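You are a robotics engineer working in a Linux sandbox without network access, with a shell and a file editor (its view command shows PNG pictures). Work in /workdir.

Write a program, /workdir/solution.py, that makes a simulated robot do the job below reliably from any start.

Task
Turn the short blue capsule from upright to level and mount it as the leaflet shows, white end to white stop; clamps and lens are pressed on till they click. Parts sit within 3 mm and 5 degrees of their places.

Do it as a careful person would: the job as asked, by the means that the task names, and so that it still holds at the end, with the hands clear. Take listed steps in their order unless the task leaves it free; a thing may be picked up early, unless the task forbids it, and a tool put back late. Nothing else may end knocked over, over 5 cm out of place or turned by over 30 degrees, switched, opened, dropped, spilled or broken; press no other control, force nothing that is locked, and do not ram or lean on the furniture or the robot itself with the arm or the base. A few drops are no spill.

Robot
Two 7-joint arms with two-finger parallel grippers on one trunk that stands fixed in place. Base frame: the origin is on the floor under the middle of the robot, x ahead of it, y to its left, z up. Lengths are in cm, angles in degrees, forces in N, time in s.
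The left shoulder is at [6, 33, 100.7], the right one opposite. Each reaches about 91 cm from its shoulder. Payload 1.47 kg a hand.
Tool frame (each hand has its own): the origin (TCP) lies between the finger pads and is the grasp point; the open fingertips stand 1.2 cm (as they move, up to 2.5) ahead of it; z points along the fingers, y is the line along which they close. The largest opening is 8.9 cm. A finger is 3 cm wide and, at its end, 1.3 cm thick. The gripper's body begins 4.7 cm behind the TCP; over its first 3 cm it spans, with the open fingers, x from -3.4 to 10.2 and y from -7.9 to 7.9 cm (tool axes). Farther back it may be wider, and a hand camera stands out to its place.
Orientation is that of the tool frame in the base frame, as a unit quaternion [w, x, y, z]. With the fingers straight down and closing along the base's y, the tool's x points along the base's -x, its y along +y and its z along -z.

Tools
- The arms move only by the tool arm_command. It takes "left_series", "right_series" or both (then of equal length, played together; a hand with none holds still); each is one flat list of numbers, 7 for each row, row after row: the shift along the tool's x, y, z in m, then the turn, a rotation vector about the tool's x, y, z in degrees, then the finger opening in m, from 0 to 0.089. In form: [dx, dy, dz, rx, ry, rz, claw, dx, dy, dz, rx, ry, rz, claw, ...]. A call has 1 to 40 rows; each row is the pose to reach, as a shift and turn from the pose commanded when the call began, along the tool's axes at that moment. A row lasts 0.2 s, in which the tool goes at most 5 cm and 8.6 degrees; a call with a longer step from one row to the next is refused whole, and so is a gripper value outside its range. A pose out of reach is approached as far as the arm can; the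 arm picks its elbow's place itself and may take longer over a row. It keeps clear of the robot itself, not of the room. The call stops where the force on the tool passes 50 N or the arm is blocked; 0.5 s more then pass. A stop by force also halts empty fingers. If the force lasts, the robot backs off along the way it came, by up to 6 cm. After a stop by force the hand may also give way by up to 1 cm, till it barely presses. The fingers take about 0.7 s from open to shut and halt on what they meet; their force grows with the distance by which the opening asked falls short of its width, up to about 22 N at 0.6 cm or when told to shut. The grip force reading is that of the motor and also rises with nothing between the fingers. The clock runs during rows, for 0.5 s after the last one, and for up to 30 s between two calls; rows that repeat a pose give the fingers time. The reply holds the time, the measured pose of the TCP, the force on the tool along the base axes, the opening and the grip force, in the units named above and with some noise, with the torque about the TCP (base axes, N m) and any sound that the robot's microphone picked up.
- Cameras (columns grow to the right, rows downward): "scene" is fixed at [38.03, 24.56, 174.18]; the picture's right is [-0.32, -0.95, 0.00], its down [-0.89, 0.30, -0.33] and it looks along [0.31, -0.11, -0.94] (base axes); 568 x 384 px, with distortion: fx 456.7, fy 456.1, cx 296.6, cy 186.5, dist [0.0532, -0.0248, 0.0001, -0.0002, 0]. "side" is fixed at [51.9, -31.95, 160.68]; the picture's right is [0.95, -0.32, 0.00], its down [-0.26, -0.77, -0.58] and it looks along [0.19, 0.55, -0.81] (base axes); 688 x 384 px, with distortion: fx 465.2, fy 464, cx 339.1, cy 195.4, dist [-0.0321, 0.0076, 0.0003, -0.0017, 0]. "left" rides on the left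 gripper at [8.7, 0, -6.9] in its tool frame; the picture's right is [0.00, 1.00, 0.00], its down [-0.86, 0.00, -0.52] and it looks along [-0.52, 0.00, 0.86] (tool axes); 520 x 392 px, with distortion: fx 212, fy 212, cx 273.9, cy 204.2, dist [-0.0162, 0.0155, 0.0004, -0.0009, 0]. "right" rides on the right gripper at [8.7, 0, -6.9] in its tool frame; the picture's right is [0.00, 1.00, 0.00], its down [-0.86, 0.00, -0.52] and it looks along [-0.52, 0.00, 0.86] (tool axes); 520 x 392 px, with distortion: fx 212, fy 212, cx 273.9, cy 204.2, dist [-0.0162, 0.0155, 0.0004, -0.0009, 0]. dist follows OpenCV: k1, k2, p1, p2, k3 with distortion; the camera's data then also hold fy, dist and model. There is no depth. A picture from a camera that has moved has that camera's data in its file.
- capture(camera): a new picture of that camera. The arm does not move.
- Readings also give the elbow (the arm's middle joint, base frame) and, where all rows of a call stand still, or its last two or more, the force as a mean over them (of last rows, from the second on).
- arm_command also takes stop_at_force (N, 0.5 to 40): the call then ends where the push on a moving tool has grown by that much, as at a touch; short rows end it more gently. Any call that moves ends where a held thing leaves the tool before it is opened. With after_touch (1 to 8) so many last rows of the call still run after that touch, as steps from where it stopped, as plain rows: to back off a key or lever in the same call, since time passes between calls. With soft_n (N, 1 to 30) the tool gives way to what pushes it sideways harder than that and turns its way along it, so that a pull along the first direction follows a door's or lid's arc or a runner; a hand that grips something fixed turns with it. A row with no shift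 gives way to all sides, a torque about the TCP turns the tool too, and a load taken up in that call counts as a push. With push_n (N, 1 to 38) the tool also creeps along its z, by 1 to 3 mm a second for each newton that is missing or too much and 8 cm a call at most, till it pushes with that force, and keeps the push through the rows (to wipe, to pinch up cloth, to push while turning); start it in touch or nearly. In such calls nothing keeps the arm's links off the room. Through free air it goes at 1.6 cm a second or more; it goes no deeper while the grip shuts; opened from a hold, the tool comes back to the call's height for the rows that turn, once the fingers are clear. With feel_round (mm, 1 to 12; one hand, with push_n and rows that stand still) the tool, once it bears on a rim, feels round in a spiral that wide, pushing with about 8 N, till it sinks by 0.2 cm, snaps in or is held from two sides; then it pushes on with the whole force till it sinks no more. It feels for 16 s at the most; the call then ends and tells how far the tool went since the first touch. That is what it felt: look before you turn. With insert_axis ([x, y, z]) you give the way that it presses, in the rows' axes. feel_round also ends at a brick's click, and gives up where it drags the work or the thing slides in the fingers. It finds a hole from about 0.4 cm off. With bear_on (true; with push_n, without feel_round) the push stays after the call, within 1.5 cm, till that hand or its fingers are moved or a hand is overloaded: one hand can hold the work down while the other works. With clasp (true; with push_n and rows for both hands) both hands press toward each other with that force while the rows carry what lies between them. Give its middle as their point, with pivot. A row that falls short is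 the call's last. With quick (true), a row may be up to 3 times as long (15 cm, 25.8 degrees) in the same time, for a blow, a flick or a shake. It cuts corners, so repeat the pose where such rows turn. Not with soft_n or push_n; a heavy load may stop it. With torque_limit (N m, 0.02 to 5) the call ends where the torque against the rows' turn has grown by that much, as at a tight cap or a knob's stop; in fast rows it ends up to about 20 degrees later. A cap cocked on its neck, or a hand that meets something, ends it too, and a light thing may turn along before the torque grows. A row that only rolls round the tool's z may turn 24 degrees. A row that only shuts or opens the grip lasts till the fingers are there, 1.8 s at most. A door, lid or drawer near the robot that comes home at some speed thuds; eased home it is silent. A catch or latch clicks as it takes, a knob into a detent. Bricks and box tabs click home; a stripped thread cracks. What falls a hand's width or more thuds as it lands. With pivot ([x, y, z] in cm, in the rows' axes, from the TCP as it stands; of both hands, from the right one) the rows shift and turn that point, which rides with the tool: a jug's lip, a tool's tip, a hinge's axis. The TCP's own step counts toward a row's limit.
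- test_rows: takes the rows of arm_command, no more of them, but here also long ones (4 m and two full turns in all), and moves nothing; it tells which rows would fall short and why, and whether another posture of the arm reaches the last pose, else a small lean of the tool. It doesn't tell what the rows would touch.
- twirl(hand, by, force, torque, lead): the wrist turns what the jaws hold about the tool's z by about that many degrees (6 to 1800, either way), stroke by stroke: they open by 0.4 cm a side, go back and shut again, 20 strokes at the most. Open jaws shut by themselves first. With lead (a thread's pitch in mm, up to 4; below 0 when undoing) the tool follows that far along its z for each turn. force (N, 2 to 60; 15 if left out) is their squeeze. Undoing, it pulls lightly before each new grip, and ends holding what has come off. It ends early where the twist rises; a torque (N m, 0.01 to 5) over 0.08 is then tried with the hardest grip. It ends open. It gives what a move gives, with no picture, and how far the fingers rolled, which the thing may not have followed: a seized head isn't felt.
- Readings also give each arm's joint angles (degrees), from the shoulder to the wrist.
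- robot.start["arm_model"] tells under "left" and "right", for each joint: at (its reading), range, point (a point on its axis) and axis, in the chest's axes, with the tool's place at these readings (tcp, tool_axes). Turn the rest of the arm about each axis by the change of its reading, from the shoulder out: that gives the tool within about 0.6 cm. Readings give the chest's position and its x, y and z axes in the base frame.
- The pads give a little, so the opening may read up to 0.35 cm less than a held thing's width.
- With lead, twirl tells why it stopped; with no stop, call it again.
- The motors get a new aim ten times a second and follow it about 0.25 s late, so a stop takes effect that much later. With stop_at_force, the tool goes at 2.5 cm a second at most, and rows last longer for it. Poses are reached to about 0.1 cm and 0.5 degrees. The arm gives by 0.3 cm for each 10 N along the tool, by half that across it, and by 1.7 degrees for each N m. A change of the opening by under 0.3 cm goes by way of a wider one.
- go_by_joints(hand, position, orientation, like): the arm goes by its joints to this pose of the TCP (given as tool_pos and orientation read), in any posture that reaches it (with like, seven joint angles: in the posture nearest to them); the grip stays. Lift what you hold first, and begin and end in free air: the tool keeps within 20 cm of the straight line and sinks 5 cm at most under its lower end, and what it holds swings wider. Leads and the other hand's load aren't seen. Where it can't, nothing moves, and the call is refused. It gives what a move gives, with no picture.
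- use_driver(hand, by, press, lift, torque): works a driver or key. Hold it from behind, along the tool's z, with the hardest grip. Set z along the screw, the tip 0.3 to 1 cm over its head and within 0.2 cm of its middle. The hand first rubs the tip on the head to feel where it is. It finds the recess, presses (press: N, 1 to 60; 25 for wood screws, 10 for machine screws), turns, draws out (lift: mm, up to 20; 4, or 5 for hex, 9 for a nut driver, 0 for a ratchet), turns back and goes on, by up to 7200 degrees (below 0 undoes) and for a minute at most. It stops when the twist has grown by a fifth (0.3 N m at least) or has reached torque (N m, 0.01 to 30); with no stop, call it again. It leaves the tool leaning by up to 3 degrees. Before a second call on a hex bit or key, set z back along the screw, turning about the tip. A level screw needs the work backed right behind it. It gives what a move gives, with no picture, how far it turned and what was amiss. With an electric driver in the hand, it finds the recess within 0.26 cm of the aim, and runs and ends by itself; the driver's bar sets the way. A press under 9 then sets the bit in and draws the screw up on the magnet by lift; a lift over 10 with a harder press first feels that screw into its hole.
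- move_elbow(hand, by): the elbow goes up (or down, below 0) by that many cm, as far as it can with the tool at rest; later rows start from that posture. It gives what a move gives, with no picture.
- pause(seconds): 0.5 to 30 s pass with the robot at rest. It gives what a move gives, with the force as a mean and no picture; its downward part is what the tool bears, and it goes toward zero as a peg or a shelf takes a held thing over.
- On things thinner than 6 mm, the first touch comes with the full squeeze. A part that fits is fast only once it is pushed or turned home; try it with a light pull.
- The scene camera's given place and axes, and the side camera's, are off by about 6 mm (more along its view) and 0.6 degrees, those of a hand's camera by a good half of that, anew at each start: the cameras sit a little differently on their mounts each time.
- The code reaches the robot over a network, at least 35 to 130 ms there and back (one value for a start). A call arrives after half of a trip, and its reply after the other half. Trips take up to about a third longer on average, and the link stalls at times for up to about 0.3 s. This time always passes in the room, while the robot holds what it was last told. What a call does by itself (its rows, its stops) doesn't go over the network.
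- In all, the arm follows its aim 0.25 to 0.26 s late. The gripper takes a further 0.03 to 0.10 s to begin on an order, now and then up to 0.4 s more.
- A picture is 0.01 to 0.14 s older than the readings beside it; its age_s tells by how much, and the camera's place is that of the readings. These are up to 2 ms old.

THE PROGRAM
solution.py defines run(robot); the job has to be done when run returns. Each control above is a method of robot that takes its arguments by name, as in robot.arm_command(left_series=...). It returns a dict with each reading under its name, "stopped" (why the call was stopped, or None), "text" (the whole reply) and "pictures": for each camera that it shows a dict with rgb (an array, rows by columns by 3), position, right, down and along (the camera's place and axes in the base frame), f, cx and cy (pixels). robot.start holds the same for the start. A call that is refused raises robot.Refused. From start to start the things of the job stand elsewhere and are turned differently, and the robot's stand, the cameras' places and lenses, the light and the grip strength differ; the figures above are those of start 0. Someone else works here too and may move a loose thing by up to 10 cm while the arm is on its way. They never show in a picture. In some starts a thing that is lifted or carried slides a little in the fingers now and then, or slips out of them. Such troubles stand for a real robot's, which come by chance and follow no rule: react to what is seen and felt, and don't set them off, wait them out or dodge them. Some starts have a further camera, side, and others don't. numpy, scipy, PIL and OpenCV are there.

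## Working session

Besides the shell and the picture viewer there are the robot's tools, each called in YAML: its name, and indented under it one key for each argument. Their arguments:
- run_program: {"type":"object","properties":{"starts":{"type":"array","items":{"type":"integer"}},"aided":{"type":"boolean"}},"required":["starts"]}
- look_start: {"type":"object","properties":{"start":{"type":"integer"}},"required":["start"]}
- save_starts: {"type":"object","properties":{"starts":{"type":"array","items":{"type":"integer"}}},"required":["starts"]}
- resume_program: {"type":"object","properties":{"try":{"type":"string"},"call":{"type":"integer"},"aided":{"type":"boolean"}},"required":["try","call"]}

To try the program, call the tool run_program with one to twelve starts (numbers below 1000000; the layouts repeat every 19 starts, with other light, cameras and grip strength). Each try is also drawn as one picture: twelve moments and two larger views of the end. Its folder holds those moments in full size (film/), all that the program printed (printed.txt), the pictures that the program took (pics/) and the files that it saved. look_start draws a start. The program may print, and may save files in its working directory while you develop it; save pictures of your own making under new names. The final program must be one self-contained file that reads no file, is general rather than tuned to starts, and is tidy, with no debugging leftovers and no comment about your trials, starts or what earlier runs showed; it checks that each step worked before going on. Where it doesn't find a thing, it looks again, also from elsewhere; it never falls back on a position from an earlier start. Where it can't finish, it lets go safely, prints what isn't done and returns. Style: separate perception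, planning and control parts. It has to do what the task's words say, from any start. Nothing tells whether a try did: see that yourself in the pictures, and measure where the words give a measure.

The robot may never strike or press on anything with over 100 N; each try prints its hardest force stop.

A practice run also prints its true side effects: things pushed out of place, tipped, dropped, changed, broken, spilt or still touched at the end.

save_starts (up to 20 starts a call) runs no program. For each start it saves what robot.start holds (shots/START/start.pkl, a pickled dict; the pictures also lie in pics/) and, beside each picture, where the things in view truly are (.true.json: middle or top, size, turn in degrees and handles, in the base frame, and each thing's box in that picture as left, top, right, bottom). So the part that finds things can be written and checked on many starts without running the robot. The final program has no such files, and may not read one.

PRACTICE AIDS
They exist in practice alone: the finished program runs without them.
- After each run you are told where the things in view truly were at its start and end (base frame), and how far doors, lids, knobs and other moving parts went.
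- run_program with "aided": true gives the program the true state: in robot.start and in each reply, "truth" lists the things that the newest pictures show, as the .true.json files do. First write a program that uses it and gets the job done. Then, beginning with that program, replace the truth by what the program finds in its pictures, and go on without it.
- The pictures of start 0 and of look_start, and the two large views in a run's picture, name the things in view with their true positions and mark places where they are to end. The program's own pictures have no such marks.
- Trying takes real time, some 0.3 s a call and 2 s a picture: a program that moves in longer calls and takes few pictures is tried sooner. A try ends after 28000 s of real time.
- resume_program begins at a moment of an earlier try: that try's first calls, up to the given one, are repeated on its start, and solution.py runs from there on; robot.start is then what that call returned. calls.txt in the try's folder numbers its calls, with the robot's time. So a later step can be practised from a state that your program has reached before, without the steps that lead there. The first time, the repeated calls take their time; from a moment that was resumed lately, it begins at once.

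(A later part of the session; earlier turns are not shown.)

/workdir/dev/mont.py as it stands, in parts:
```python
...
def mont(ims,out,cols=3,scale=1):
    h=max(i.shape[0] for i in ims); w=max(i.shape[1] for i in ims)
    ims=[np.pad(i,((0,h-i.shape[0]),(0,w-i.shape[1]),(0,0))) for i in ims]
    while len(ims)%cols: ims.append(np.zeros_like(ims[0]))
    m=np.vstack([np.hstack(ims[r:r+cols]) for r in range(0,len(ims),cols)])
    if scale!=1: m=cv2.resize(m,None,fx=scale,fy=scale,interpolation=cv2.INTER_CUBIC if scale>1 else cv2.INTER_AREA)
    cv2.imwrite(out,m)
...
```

```bash
cd /workdir; cat dev/kin0.py dev/base.py dev/mont.py; cat dev/armmodel.txt | head -60; cat tools_list.py; python3 tools_list.py
```

```text
def Rz(a):
    c,s=np.cos(a),np.sin(a); R=np.zeros(np.shape(a)+(3,3)); R[...,0,0]=c;R[...,0,1]=-s;R[...,1,0]=s;R[...,1,1]=c;R[...,2,2]=1; return R
def Ry(a):
    c,s=np.cos(a),np.sin(a); R=np.zeros(np.shape(a)+(3,3)); R[...,0,0]=c;R[...,0,2]=s;R[...,2,0]=-s;R[...,2,2]=c;R[...,1,1]=1; return R
UA=np.array([5.25,0,29.3]); FA=np.array([-7.75,0,34.25]); HA=np.array([-7.6,0,24.68]); R0=np.diag([-1.,-1,1])
LIM=np.array([[-175.0, 175.0], [-116.0, 118.0], [-175.0, 175.0], [-3.0, 181.0], [-175.0, 175.0], [-95.0, 178.0], [-175.0, 175.0]])
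SH={'left':np.array([6,33,100.7]),'right':np.array([6,-33,100.7])}
SG={'left':np.array([-1,1,-1,1,-1,1,-1.]),'right':np.ones(7)}
def fk(h,q):
    q=np.radians(np.asarray(q,float)*SG[h])
    R3=Rz(q[...,0])@Ry(q[...,1])@Rz(q[...,2]); E=SH[h]+R3@UA
    R4=R3@Ry(q[...,3]); W=E+R4@FA
    R6=R4@Rz(q[...,4])@Ry(q[...,5]); P=W+R6@HA
    return E,W,P,R6@Rz(q[...,6])@R0,R4,R6
def ik(h,T,step=1.0):
    q7=np.radians(np.arange(-175,175.1,step))
    R6=T[:3,:3]@R0@Rz(-q7); d=T[:3,3]-R6@HA-SH[h]
    a,b=np.linalg.norm(UA),np.linalg.norm(FA)
    c=((d**2).sum(1)-a*a-b*b)/(2*a*b); ok=np.abs(c)<1
    q7,R6,d,c=q7[ok],R6[ok],d[ok],c[ok]
    q4=np.arctan2(UA[0],UA[2])-np.arctan2(FA[0],FA[2])+np.arccos(c)
    d4=Ry(-q4)@UA+FA; d6=np.einsum('nji,nj->ni',R6,d)
    r=np.hypot(d6[:,0],d6[:,2]); c=d4[:,2]/r; ok=np.abs(c)<1
    q7,R6,q4,d4,d6,c=[x[ok] for x in(q7,R6,q4,d4,d6,c)]
    out=[]
    for s6 in(1,-1):
        q6=-np.arctan2(d6[:,0],d6[:,2])+s6*np.arccos(c)
        v=np.einsum('nij,nj->ni',Ry(q6),d6)
        q5=np.arctan2(d4[:,1],d4[:,0])-np.arctan2(v[:,1],v[:,0])
        R3=R6@Ry(-q6)@Rz(-q5)@Ry(-q4)
        for s2 in(1,-1):
            q2=s2*np.arccos(np.clip(R3[:,2,2],-1,1))
            q1=np.arctan2(s2*R3[:,1,2],s2*R3[:,0,2]); q3=np.arctan2(s2*R3[:,2,1],-s2*R3[:,2,0])
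            out.append(np.stack([q1,q2,q3,q4,q5,q6,q7],1))
    q=np.degrees(np.concatenate(out))*SG[h]; q=(q+170)%360-170; q[q>181]-=360
    q=np.where(q>LIM[:,1],q-360,q)
    return q[((q>=LIM[:,0])&(q<=LIM[:,1])).all(1)]
def best(h,T,near=None):
    q=ik(h,T)
    if not len(q): return None
    E,W,P,R,_,_=fk(h,q)
    m=np.minimum(q-LIM[:,0],LIM[:,1]-q)
    cost=-E[:,2]*0.5-W[:,2]*.3+(np.maximum(0,15-m)**2).sum(1)*0.1+np.maximum(0,45-q[:,3])*0.5
    if near is not None: cost+=np.abs(q-near).sum(1)*0.02
    return q[np.argmin(cost)]
def go(d,h,T,up=98):
    Tu=d.pose(h)
    if Tu[2,3]<up-1: Tu[2,3]=up; d.move(h,Tu)
    Tu=T.copy(); Tu[2,3]=max(T[2,3],up)
    q=best(h,Tu,np.array(d.last[h+'_joint angles']))
    if q is None or best(h,T) is None: print('no ik'); return False
    try: d.goj(h,Tu,q)
    except d.r.Refused as e: print('refused',e); return False
    d.move(h,T,hold=2); return True
def sh(x=0,y=0,z=0): return T_of(np.eye(3),[x,y,z])
def tn(a,d): return T_of(rot(a,d),[0,0,0])
TD=T_of(DOWN,[0,0,0])
def tr(d,name,near=None):
    t=thing(d.last,name)
    if near is not None: t=sorted(t,key=lambda t:np.linalg.norm(np.array(t['centre'])-near))
    return t[0]
def show(d):
    print('   truth',[(t['name'].split()[-1],t['centre'],t['yaw'],t['tilt']) for t in d.last['truth'] if t['name']!='leaflet'])
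def fine(d,h,T,**kw):
    d.move(h,T,hold=1,**kw)
    for i in range(2):
        e=np.linalg.inv(d.pose(h))@T
        if np.linalg.norm(e[:3,3])<0.08: break
        d.move(h,T,hold=1)
def brief(d,h,r):
    print(h,r[h+'_tool_pos'],'F',r[h+'_wrist_force'],'M',r[h+'_wrist_torque'],'w',r[h+'_gripper_width'],r['stopped'] and r['stopped'][:70],[l for l in r['text'].split('\n') if not l.startswith(('left_','right_','chest','clock','right joints','left joints','stopped'))], [k for k in r if k not in d.r.start and 'joints allow' not in k])
def step(d,h,v,**kw):
    T=d.pose(h); r=d.r.arm_command(**{h+'_series':d.rows(h,sh(*v)@T,hold=3)},**kw); d.last=r; brief(d,h,r); return r
import numpy as np, pickle
from scipy.spatial.transform import Rotation as Rot
def T_of(R,p):
    T=np.eye(4); T[:3,:3]=R; T[:3,3]=p; return T
def q2R(q): return Rot.from_quat([q[1],q[2],q[3],q[0]]).as_matrix()
def R2q(R):
    x,y,z,w=Rot.from_matrix(R).as_quat(); return [float(w),float(x),float(y),float(z)]
def rot(ax,deg): return Rot.from_euler(ax,deg,degrees=True).as_matrix()
DOWN=np.diag([-1.,1,-1])
class Dev:
    def __init__(s,robot):
        s.r=robot; s.last=robot.start; s.claw={h:min(0.089,robot.start[h+'_gripper_width']/100) for h in('left','right')}; s.log=[]
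    def pose(s,h): return T_of(q2R(s.last[h+'_orientation']),s.last[h+'_tool_pos'])
    def rows(s,h,T,claw=None,v=4.0,w=8.0,hold=0,T0=None):
        if T0 is None: T0=s.pose(h)
        D=np.linalg.inv(T0)@T
        rv=Rot.from_matrix(D[:3,:3]).as_rotvec(degrees=True)
        n=int(max(1,np.ceil(np.linalg.norm(D[:3,3])/v),np.ceil(np.linalg.norm(rv)/w)))
        if claw is not None: s.claw[h]=claw
        out=[]
        for i in list(range(1,n+1))+[n]*hold:
            out+=list(D[:3,3]*i/n/100)+list(rv*i/n)+[s.claw[h]]
        return [float(x) for x in out]
    def move(s,h,T,claw=None,v=4.0,w=8.0,hold=0,**kw):
        r=s.r.arm_command(**{h+'_series':s.rows(h,T,claw,v,w,hold)},**kw); s.last=r
        E=np.linalg.inv(T)@s.pose(h)
        print('move',h,np.round(T[:3,3],2),'err',np.round(s.pose(h)[:3,3]-T[:3,3],2),np.round(Rot.from_matrix(E[:3,:3]).as_rotvec(degrees=True),2),'stop',r['stopped'],'F',r[h+'_wrist_force'],'w',r[h+'_gripper_width'],r[h+'_finger_force'],'q',r[h+'_joint angles'],[l for l in r['text'].split('\n') if not l.startswith(('left_','right_','chest','clock','right joints','left joints'))])
        return r
    def goj(s,h,T,like=None):
        kw={} if like is None else {'like':[float(x) for x in like]}
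        r=s.r.go_by_joints(hand=h,position=[float(x) for x in T[:3,3]],orientation=R2q(T[:3,:3]),**kw); s.last=r
        print('goj',h,np.round(T[:3,3],2),'err',np.round(s.pose(h)[:3,3]-T[:3,3],2),'stop',r['stopped'],'q',r[h+'_joint angles'],r['clock'])
        return r
    def snap(s,cam,tag=''):
        r=s.r.capture(camera=cam); p=r['pictures'][cam]
        s.log.append(dict(tag=tag,cam=cam,pic=p,truth=r.get('truth'),read={k:v for k,v in s.last.items() if k not in('pictures','text','truth')}))
        return p
    def save(s): pickle.dump(s.log,open('log.pkl','wb'))
CAM=np.array([8.7,0,-6.9]); ALONG=np.array([-0.5179,0,0.8555])
def view_pose(target,dist,R):
    return T_of(R,np.asarray(target)-R@(CAM+ALONG*dist))
def thing(r,name): return [t for t in r['truth'] if name in t['name']]
import cv2,numpy as np,sys
def mont(ims,out,cols=3,scale=1):
    h=max(i.shape[0] for i in ims); w=max(i.shape[1] for i in ims)
    ims=[np.pad(i,((0,h-i.shape[0]),(0,w-i.shape[1]),(0,0))) for i in ims]
    while len(ims)%cols: ims.append(np.zeros_like(ims[0]))
    m=np.vstack([np.hstack(ims[r:r+cols]) for r in range(0,len(ims),cols)])
    if scale!=1: m=cv2.resize(m,None,fx=scale,fy=scale,interpolation=cv2.INTER_CUBIC if scale>1 else cv2.INTER_AREA)
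    cv2.imwrite(out,m)
if __name__=='__main__':
    mont([cv2.imread(f) for f in sys.argv[4:]],sys.argv[1],int(sys.argv[2]),float(sys.argv[3]))
{'left': {'at': [-56.64, -38.2, 38.46, 129.62, 22.82, 82.63, 152.22], 'range': [[-175.0, 175.0], [-116.0, 118.0], [-175.0, 175.0], [-3.0, 181.0], [-175.0, 175.0], [-95.0, 178.0], [-175.0, 175.0]], 'point': [[6.0, 33.0, 0.0], [6.0, 33.0, 0.0], [-3.96, 17.87, 23.03], [0.54, 18.77, 25.57], [32.81, 32.35, 28.26], [32.81, 32.35, 28.26], [39.54, 35.89, 18.56]], 'axis': [[0.0, 0.0, -1.0], [-0.8352, 0.5499, 0.0], [0.34, 0.5165, -0.7859], [-0.3852, 0.8389, 0.3846], [-0.8777, -0.4618, 0.1282], [-0.4656, 0.885, -0.0001], [-0.0002, 0.0, 1.0]], 'slides': [False, False, False, False, False, False, False], 'tcp': [39.54, 35.89, 3.58], 'tool_axes': [[-1.0, 0.0004, -0.0002], [0.0004, 1.0, 0.0], [0.0002, 0.0, -1.0]]}, 'right': {'at': [40.36, -13.1, -2.04, 112.8, -0.47, 80.3, -141.52], 'range': [[-175.0, 175.0], [-116.0, 118.0], [-175.0, 175.0], [-3.0, 181.0], [-175.0, 175.0], [-95.0, 178.0], [-175.0, 175.0]], 'point': [[6.0, -33.0, 0.0], [6.0, -33.0, 0.0], [0.94, -37.3, 28.54], [4.95, -34.13, 29.73], [32.45, -12.38, 31.59], [32.45, -12.38, 31.59], [38.4, -7.65, 21.89]], 'axis': [[0.0, 0.0, 1.0], [-0.6476, 0.762, 0.0], [-0.1727, -0.1468, 0.974], [-0.6208, 0.7839, 0.0081], [0.7719, 0.613, -0.1685], [-0.6219, 0.7831, 0.0], [0.0, 0.0, -1.0]], 'slides': [False, False, False, False, False, False, False], 'tcp': [38.4, -7.65, 6.91], 'tool_axes': [[-1.0, 0.0004, 0.0], [0.0004, 1.0, 0.0], [0.0, 0.0, -1.0]]}}
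import json,glob,pickle,sys
for s in range(19):
    d=pickle.load(open(f'shots/{s}/start.pkl','rb'))
    th={}
    for f in glob.glob(f'shots/{s}/pics/*.true.json'):
        for t in json.load(open(f))['things']:
            th[(t['name'],tuple(t['centre']))]=t
    print(s, list(d['pictures']), d['left_tool_pos'], d['right_tool_pos'], d['chest position'], d['pictures']['scene']['position'], d['pictures']['scene']['rgb'].shape, [k for k in d if 'model' in k])
    for k in sorted(th):
        t=th[k]; print('    ',t['name'],t['centre'],t['size'],t['yaw'],t['tilt'],t['foot_top_z'], {a:b for a,b in t.items() if a not in('name','centre','size','yaw','tilt','foot_top_z','box')})
0 ['scene', 'right', 'left', 'side'] [39.61, 35.97, 104.22] [38.34, -7.63, 107.74] [-0.03, -0.05, 100.66] [ 38.03  24.56 174.18] (384, 568, 3) []
     black strap clamp [63.8, 25.6, 77.5] [1.6, 7.8, 7.1] -88.0 0 [74.0, 81.1] {}
     black strap clamp [66.9, 38.8, 77.5] [1.6, 7.8, 7.1] -77.0 0 [74.0, 81.1] {}
     capsule bracket [71.2, 9.4, 76.6] [21.0, 11.0, 5.2] 128.0 0 [74.0, 79.2] {}
     orange lens [68.0, 46.0, 75.1] [2.2, 2.2, 2.2] -35.0 0 [74.0, 76.1] {}
     short blue capsule [60.4, -7.0, 82.5] [17.0, 5.6, 5.2] -173.0 90 [74.0, 91.0] {}
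1 ['scene', 'right', 'left', 'side'] [44.25, 13.35, 102.44] [40.58, -22.23, 107.1] [0.03, -0.04, 100.67] [ 56.72 -35.29 173.66] (384, 568, 3) []
     black strap clamp [64.6, 20.5, 77.5] [1.6, 7.8, 7.1] -126.0 0 [74.0, 81.1] {}
     black strap clamp [64.8, 5.7, 77.5] [1.6, 7.8, 7.1] -111.0 0 [74.0, 81.1] {}
     capsule bracket [69.3, -12.3, 76.6] [21.0, 11.0, 5.2] 156.0 0 [74.0, 79.2] {}
     orange lens [75.3, 18.4, 75.1] [2.2, 2.2, 2.2] 23.0 0 [74.0, 76.1] {}
     short blue capsule [71.8, -38.5, 82.5] [17.0, 5.6, 5.2] 174.0 90 [74.0, 91.0] {}
2 ['scene', 'right', 'left', 'side'] [38.6, 31.83, 106.07] [45.45, -8.61, 100.32] [0.11, -0.0, 100.73] [ 27.78  11.76 165.62] (384, 568, 3) []
     black strap clamp [56.4, 29.6, 77.5] [1.6, 7.8, 7.1] -95.0 0 [74.0, 81.1] {}
     black strap clamp [62.7, 36.5, 77.5] [1.6, 7.8, 7.1] -85.0 0 [74.0, 81.1] {}
     capsule bracket [63.2, 2.2, 76.6] [21.0, 11.0, 5.2] 81.0 0 [74.0, 79.2] {}
     orange lens [60.6, 21.7, 75.1] [2.2, 2.2, 2.2] -4.0 0 [74.0, 76.1] {}
     short blue capsule [61.8, -14.0, 82.5] [17.0, 5.6, 5.2] -166.0 90 [74.0, 91.0] {}
3 ['scene', 'right', 'left', 'side'] [44.04, 14.43, 103.28] [37.07, -12.83, 107.67] [-0.05, -0.01, 100.71] [ 42.36 -14.74 178.75] (384, 568, 3) []
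     black strap clamp [62.0, 15.3, 77.5] [1.6, 7.8, 7.1] -49.0 0 [74.0, 81.1] {}
     black strap clamp [67.7, 31.4, 77.5] [1.6, 7.8, 7.1] -112.0 0 [74.0, 81.1] {}
     capsule bracket [71.6, -10.0, 76.6] [21.0, 11.0, 5.2] 31.0 0 [74.0, 79.2] {}
     orange lens [71.7, 4.1, 75.1] [2.2, 2.2, 2.2] -178.0 0 [74.0, 76.1] {}
     short blue capsule [55.1, -27.5, 82.5] [17.0, 5.6, 5.2] 178.0 90 [74.0, 91.0] {}
4 ['scene', 'right', 'left', 'side'] [44.24, 67.67, 99.65] [42.16, -18.87, 108.21] [0.07, -0.01, 100.7] [ 31.46  -7.5  190.77] (384, 568, 3) []
     black strap clamp [64.5, 18.0, 77.5] [1.6, 7.8, 7.1] -117.0 0 [74.0, 81.1] {}
     black strap clamp [67.4, 6.4, 77.5] [1.6, 7.8, 7.1] -97.0 0 [74.0, 81.1] {}
     capsule bracket [67.5, -8.0, 76.6] [21.0, 11.0, 5.2] -101.0 0 [74.0, 79.2] {}
     orange lens [67.4, 25.2, 75.1] [2.2, 2.2, 2.2] 38.0 0 [74.0, 76.1] {}
     short blue capsule [62.5, -39.1, 82.5] [17.0, 5.6, 5.2] -168.0 90 [74.0, 91.0] {}
5 ['scene', 'right', 'left', 'side'] [42.83, 17.65, 108.06] [44.05, -14.35, 102.85] [0.08, -0.05, 100.66] [ 43.88  14.59 169.55] (384, 568, 3) []
     black strap clamp [66.2, 16.3, 77.5] [1.6, 7.8, 7.1] -62.0 0 [74.0, 81.1] {}
     black strap clamp [74.4, 27.5, 77.5] [1.6, 7.8, 7.1] -71.0 0 [74.0, 81.1] {}
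     capsule bracket [61.0, -2.2, 76.6] [21.0, 11.0, 5.2] -99.0 0 [74.0, 79.2] {}
     orange lens [73.7, -7.0, 75.1] [2.2, 2.2, 2.2] 7.0 0 [74.0, 76.1] {}
     short blue capsule [70.4, -23.1, 82.5] [17.0, 5.6, 5.2] -159.0 90 [74.0, 91.0] {}
6 ['scene', 'right', 'left', 'side'] [46.07, 26.95, 99.78] [37.19, -12.42, 109.27] [-0.05, -0.02, 100.67] [ 36.49   6.97 170.04] (384, 568, 3) []
     black strap clamp [58.3, 28.0, 77.5] [1.6, 7.8, 7.1] -122.0 0 [74.0, 81.1] {}
     black strap clamp [73.6, 19.1, 77.5] [1.6, 7.8, 7.1] -78.0 0 [74.0, 81.1] {}
     capsule bracket [69.3, -3.4, 76.6] [21.0, 11.0, 5.2] 71.0 0 [74.0, 79.2] {}
     orange lens [69.4, 34.3, 75.1] [2.2, 2.2, 2.2] 104.0 0 [74.0, 76.1] {}
     short blue capsule [75.9, -22.7, 82.5] [17.0, 5.6, 5.2] -170.0 90 [74.0, 91.0] {}
7 ['scene', 'right', 'left', 'side'] [40.78, 22.08, 102.64] [37.85, -10.26, 107.67] [0.01, 0.02, 100.57] [ 35.72   9.68 172.33] (384, 568, 3) []
     black strap clamp [59.2, 31.8, 77.5] [1.6, 7.8, 7.1] -105.0 0 [74.0, 81.1] {}
     black strap clamp [65.9, 17.2, 77.5] [1.6, 7.8, 7.1] -87.0 0 [74.0, 81.1] {}
     capsule bracket [68.5, 2.1, 76.6] [21.0, 11.0, 5.2] -85.0 0 [74.0, 79.2] {}
     orange lens [55.0, -7.6, 75.1] [2.2, 2.2, 2.2] -177.0 0 [74.0, 76.1] {}
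     short blue capsule [62.4, -23.1, 82.5] [17.0, 5.6, 5.2] -162.0 90 [74.0, 91.0] {}
8 ['scene', 'right', 'left', 'side'] [45.18, 66.5, 108.3] [42.61, -17.82, 104.93] [0.03, 0.03, 100.72] [ 33.82  20.64 190.7 ] (384, 568, 3) []
     black strap clamp [71.8, 27.2, 77.5] [1.6, 7.8, 7.1] -61.0 0 [74.0, 81.1] {}
     black strap clamp [79.8, 3.3, 77.5] [1.6, 7.8, 7.1] -69.0 0 [74.0, 81.1] {}
     capsule bracket [73.7, -14.5, 76.6] [21.0, 11.0, 5.2] 170.0 0 [74.0, 79.2] {}
     orange lens [74.7, 12.7, 75.1] [2.2, 2.2, 2.2] -70.0 0 [74.0, 76.1] {}
     short blue capsule [74.1, -33.8, 82.5] [17.0, 5.6, 5.2] 159.0 90 [74.0, 91.0] {}
9 ['scene', 'right', 'left', 'side'] [42.49, 18.34, 105.94] [42.87, -17.57, 105.85] [0.07, 0.03, 100.64] [ 32.47  27.73 206.02] (384, 568, 3) []
     black strap clamp [60.9, 17.3, 77.5] [1.6, 7.8, 7.1] -55.0 0 [74.0, 81.1] {}
     black strap clamp [68.6, 26.3, 77.5] [1.6, 7.8, 7.1] -81.0 0 [74.0, 81.1] {}
     capsule bracket [73.0, -11.8, 76.6] [21.0, 11.0, 5.2] 27.0 0 [74.0, 79.2] {}
     orange lens [68.4, 3.3, 75.1] [2.2, 2.2, 2.2] 84.0 0 [74.0, 76.1] {}
     short blue capsule [62.2, -27.2, 82.5] [17.0, 5.6, 5.2] -159.0 90 [74.0, 91.0] {}
10 ['scene', 'right', 'left', 'side'] [40.68, 22.1, 104.15] [45.67, -65.83, 106.23] [-0.06, 0.07, 100.6] [ 38.2   -3.99 185.38] (384, 568, 3) []
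     black strap clamp [62.2, 24.6, 77.5] [1.6, 7.8, 7.1] -69.0 0 [74.0, 81.1] {}
     black strap clamp [72.8, 26.7, 77.5] [1.6, 7.8, 7.1] -125.0 0 [74.0, 81.1] {}
     capsule bracket [67.8, -7.5, 76.6] [21.0, 11.0, 5.2] 45.0 0 [74.0, 79.2] {}
     orange lens [69.8, 11.4, 75.1] [2.2, 2.2, 2.2] -91.0 0 [74.0, 76.1] {}
     short blue capsule [61.2, -23.5, 82.5] [17.0, 5.6, 5.2] 178.0 90 [74.0, 91.0] {}
11 ['scene', 'right', 'left', 'side'] [46.79, 33.51, 104.55] [44.01, -14.28, 104.63] [0.07, -0.01, 100.68] [ 35.54 -34.06 201.78] (384, 568, 3) []
     black strap clamp [62.0, 26.7, 77.5] [1.6, 7.8, 7.1] -71.0 0 [74.0, 81.1] {}
     black strap clamp [64.8, 32.0, 77.5] [1.6, 7.8, 7.1] -103.0 0 [74.0, 81.1] {}
     capsule bracket [68.6, 14.5, 76.6] [21.0, 11.0, 5.2] -17.0 0 [74.0, 79.2] {}
     orange lens [79.1, -0.6, 75.1] [2.2, 2.2, 2.2] -2.0 0 [74.0, 76.1] {}
     short blue capsule [73.2, -23.6, 82.5] [17.0, 5.6, 5.2] 142.0 90 [74.0, 91.0] {}
12 ['scene', 'right', 'left', 'side'] [45.18, 9.53, 103.33] [41.85, -19.72, 101.77] [-0.05, -0.01, 100.66] [ 51.76  14.79 174.5 ] (384, 568, 3) []
     black strap clamp [55.5, -2.5, 77.5] [1.6, 7.8, 7.1] -52.0 0 [74.0, 81.1] {}
     black strap clamp [61.9, 22.6, 77.5] [1.6, 7.8, 7.1] -71.0 0 [74.0, 81.1] {}
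     capsule bracket [72.7, -16.3, 76.6] [21.0, 11.0, 5.2] -49.0 0 [74.0, 79.2] {}
     orange lens [63.3, 1.2, 75.1] [2.2, 2.2, 2.2] -49.0 0 [74.0, 76.1] {}
     short blue capsule [55.6, -24.0, 82.5] [17.0, 5.6, 5.2] 157.0 90 [74.0, 91.0] {}
13 ['scene', 'right', 'left', 'side'] [35.2, 16.71, 109.53] [43.88, -14.72, 104.18] [0.05, 0.06, 100.67] [ 62.03 -14.51 176.25] (384, 568, 3) []
     black strap clamp [59.0, 13.3, 77.5] [1.6, 7.8, 7.1] -72.0 0 [74.0, 81.1] {}
     black strap clamp [73.5, 20.0, 77.5] [1.6, 7.8, 7.1] -129.0 0 [74.0, 81.1] {}
     capsule bracket [63.0, -9.2, 76.6] [21.0, 11.0, 5.2] -107.0 0 [74.0, 79.2] {}
     orange lens [81.3, 18.8, 75.1] [2.2, 2.2, 2.2] -56.0 0 [74.0, 76.1] {}
     short blue capsule [66.1, -32.4, 82.5] [17.0, 5.6, 5.2] 158.0 90 [74.0, 91.0] {}
14 ['scene', 'right', 'left', 'side'] [32.14, 63.43, 109.51] [44.93, -11.33, 104.94] [-0.06, 0.04, 100.64] [ 39.34  19.49 190.77] (384, 568, 3) []
     black strap clamp [71.8, 17.0, 77.5] [1.6, 7.8, 7.1] -112.0 0 [74.0, 81.1] {}
     black strap clamp [73.2, 26.2, 77.5] [1.6, 7.8, 7.1] -123.0 0 [74.0, 81.1] {}
     capsule bracket [66.9, -0.3, 76.6] [21.0, 11.0, 5.2] -19.0 0 [74.0, 79.2] {}
     orange lens [81.6, 24.7, 75.1] [2.2, 2.2, 2.2] -123.0 0 [74.0, 76.1] {}
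     short blue capsule [56.3, -21.4, 82.5] [17.0, 5.6, 5.2] 180.0 90 [74.0, 91.0] {}
15 ['scene', 'right', 'left', 'side'] [44.06, 22.48, 101.41] [44.02, -14.71, 100.78] [-0.02, 0.04, 100.74] [ 41.12   8.85 170.94] (384, 568, 3) []
     black strap clamp [57.1, 10.6, 77.5] [1.6, 7.8, 7.1] -92.0 0 [74.0, 81.1] {}
     black strap clamp [72.9, 21.3, 77.5] [1.6, 7.8, 7.1] -115.0 0 [74.0, 81.1] {}
     capsule bracket [68.4, 0.2, 76.6] [21.0, 11.0, 5.2] -178.0 0 [74.0, 79.2] {}
     orange lens [60.7, -13.3, 75.1] [2.2, 2.2, 2.2] 133.0 0 [74.0, 76.1] {}
     short blue capsule [59.9, -23.4, 82.5] [17.0, 5.6, 5.2] -169.0 90 [74.0, 91.0] {}
16 ['scene', 'right', 'left', 'side'] [44.83, 11.49, 105.4] [33.52, -62.14, 104.75] [-0.01, 0.08, 100.74] [ 27.78 -29.51 181.4 ] (384, 568, 3) []
     black strap clamp [61.0, 10.8, 77.5] [1.6, 7.8, 7.1] -82.0 0 [74.0, 81.1] {}
     black strap clamp [74.9, 18.5, 77.5] [1.6, 7.8, 7.1] -69.0 0 [74.0, 81.1] {}
     capsule bracket [63.2, -5.0, 76.6] [21.0, 11.0, 5.2] -143.0 0 [74.0, 79.2] {}
     orange lens [69.5, -19.0, 75.1] [2.2, 2.2, 2.2] -3.0 0 [74.0, 76.1] {}
     short blue capsule [54.6, -24.9, 82.5] [17.0, 5.6, 5.2] -170.0 90 [74.0, 91.0] {}
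17 ['scene', 'right', 'left', 'side'] [57.01, 34.44, 103.25] [36.17, -15.12, 109.01] [0.04, 0.08, 100.62] [ 45.43  16.13 173.75] (384, 568, 3) []
     black strap clamp [61.1, 20.5, 77.5] [1.6, 7.8, 7.1] -69.0 0 [74.0, 81.1] {}
     black strap clamp [73.4, 25.3, 77.5] [1.6, 7.8, 7.1] -70.0 0 [74.0, 81.1] {}
     capsule bracket [70.8, -2.8, 76.6] [21.0, 11.0, 5.2] -64.0 0 [74.0, 79.2] {}
     orange lens [56.1, 4.7, 75.1] [2.2, 2.2, 2.2] 107.0 0 [74.0, 76.1] {}
     short blue capsule [54.7, -11.9, 82.5] [17.0, 5.6, 5.2] -153.0 90 [74.0, 91.0] {}
18 ['scene', 'right', 'left', 'side'] [50.68, 21.86, 99.29] [44.7, -11.64, 98.65] [-0.04, 0.02, 100.7] [ 38.58 -14.55 172.39] (384, 568, 3) []
     black strap clamp [61.3, 27.8, 77.5] [1.6, 7.8, 7.1] -86.0 0 [74.0, 81.1] {}
     black strap clamp [74.5, 18.4, 77.5] [1.6, 7.8, 7.1] -50.0 0 [74.0, 81.1] {}
     capsule bracket [69.2, 0.5, 76.6] [21.0, 11.0, 5.2] 43.0 0 [74.0, 79.2] {}
     orange lens [67.8, 20.5, 75.1] [2.2, 2.2, 2.2] 1.0 0 [74.0, 76.1] {}
     short blue capsule [60.8, -29.2, 82.5] [17.0, 5.6, 5.2] -146.0 90 [74.0, 91.0] {}
```

```bash
cd /workdir; python3 - <<'E'
import cv2,sys
sys.path.insert(0,'dev'); from mont import mont
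mont([cv2.imread(f'shots/{s}/pics/000_scene.png') for s in range(0,9)],'m1.png',3)
mont([cv2.imread(f'shots/{s}/pics/000_scene.png') for s in range(9,19)],'m2.png',3)
E
ls shots/0/pics; cat dev/e5.py dev/e7.py | head -120
```

```text
000_left.json
000_left.png
000_left.true.json
000_right.json
000_right.png
000_right.true.json
000_scene.json
000_scene.png
000_scene.true.json
000_side.json
000_side.png
000_side.true.json
def brief(d,h,r):
    print(h,r[h+'_tool_pos'],'F',r[h+'_wrist_force'],'M',r[h+'_wrist_torque'],'w',r[h+'_gripper_width'],r['stopped'] and r['stopped'][:70],[l for l in r['text'].split('\n') if not l.startswith(('left_','right_','chest','clock','right joints','left joints','stopped'))], [k for k in r if k not in d.r.start and 'joints allow' not in k])
def step(d,h,v,**kw):
    T=d.pose(h); r=d.r.arm_command(**{h+'_series':d.rows(h,sh(*v)@T,hold=3)},**kw); d.last=r; brief(d,h,r); return r
def run(robot):
    d=Dev(robot); h='right'; d.claw[h]=0.0
    for i in range(9):
        step(d,h,(0,0,-0.15)); print(tr(d,'blue')['centre'],tr(d,'bracket')['centre'])
        if d.last[h+'_wrist_force'][2]>30: break
    for i in range(5):
        step(d,h,(0,0,0.2)); print(tr(d,'blue')['centre'],tr(d,'bracket')['centre'])
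    for i in range(3):
        d.last=r=robot.pause(seconds=1); brief(d,h,r); print(d.snap(h)['position'])
    for i in range(6):
        step(d,h,(0.2,0,0)); print(tr(d,'blue')['centre'],tr(d,'bracket')['centre'])
        if abs(d.last[h+'_wrist_force'][0])>15: break
def run(robot):
    d=Dev(robot); h='left'; print([k for k in robot.start])
    d.move(h,d.pose(h),claw=0.045,hold=2)
    b=tr(d,'bracket'); B=sh(b['centre'][0],b['centre'][1],74)@tn('z',b['yaw'])
    k=tr(d,'lens'); K=sh(k['centre'][0],k['centre'][1],74)@tn('z',-11)
    G=sh(0,0,0.75)@tn('y',-20)@TD@sh(0,0,-2.5)
    go(d,h,K@G@sh(0,0,-5),92); d.snap(h)
    k=tr(d,'lens'); K=sh(k['centre'][0],k['centre'][1],74)@tn('z',-11)
    fine(d,h,K@G,v=1.5); d.snap(h)
    d.move(h,d.pose(h),claw=0.0,hold=4); d.snap(h); show(d)
    k=tr(d,'lens'); K=sh(k['centre'][0],k['centre'][1],74)@tn('z',-11); G=np.linalg.inv(K)@d.pose(h)
    d.move(h,sh(0,0,16)@d.pose(h),v=2); d.snap(h); show(d)
    P=sh(*b['centre'][:2],80.45)@tn('z',-36)@G
    Tu=sh(0,0,8)@P; d.goj(h,Tu,best(h,Tu,np.array(d.last['left_joint angles']))); d.snap(h); show(d)
    fine(d,h,sh(0,0,1.2)@P,v=2); d.snap(h); show(d)
    for i in range(26):
        step(d,h,(0,0,-0.15)); print(tr(d,'lens')['centre'],tr(d,'lens')['tilt'])
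        if d.last[h+'_wrist_force'][2]>20: break
    d.snap(h)
    for i in range(10):
        step(d,h,(0,0,0.4)); print(tr(d,'lens')['centre'],tr(d,'bracket')['centre'])
        if d.last[h+'_wrist_force'][2]<-6: break
    d.save()
```

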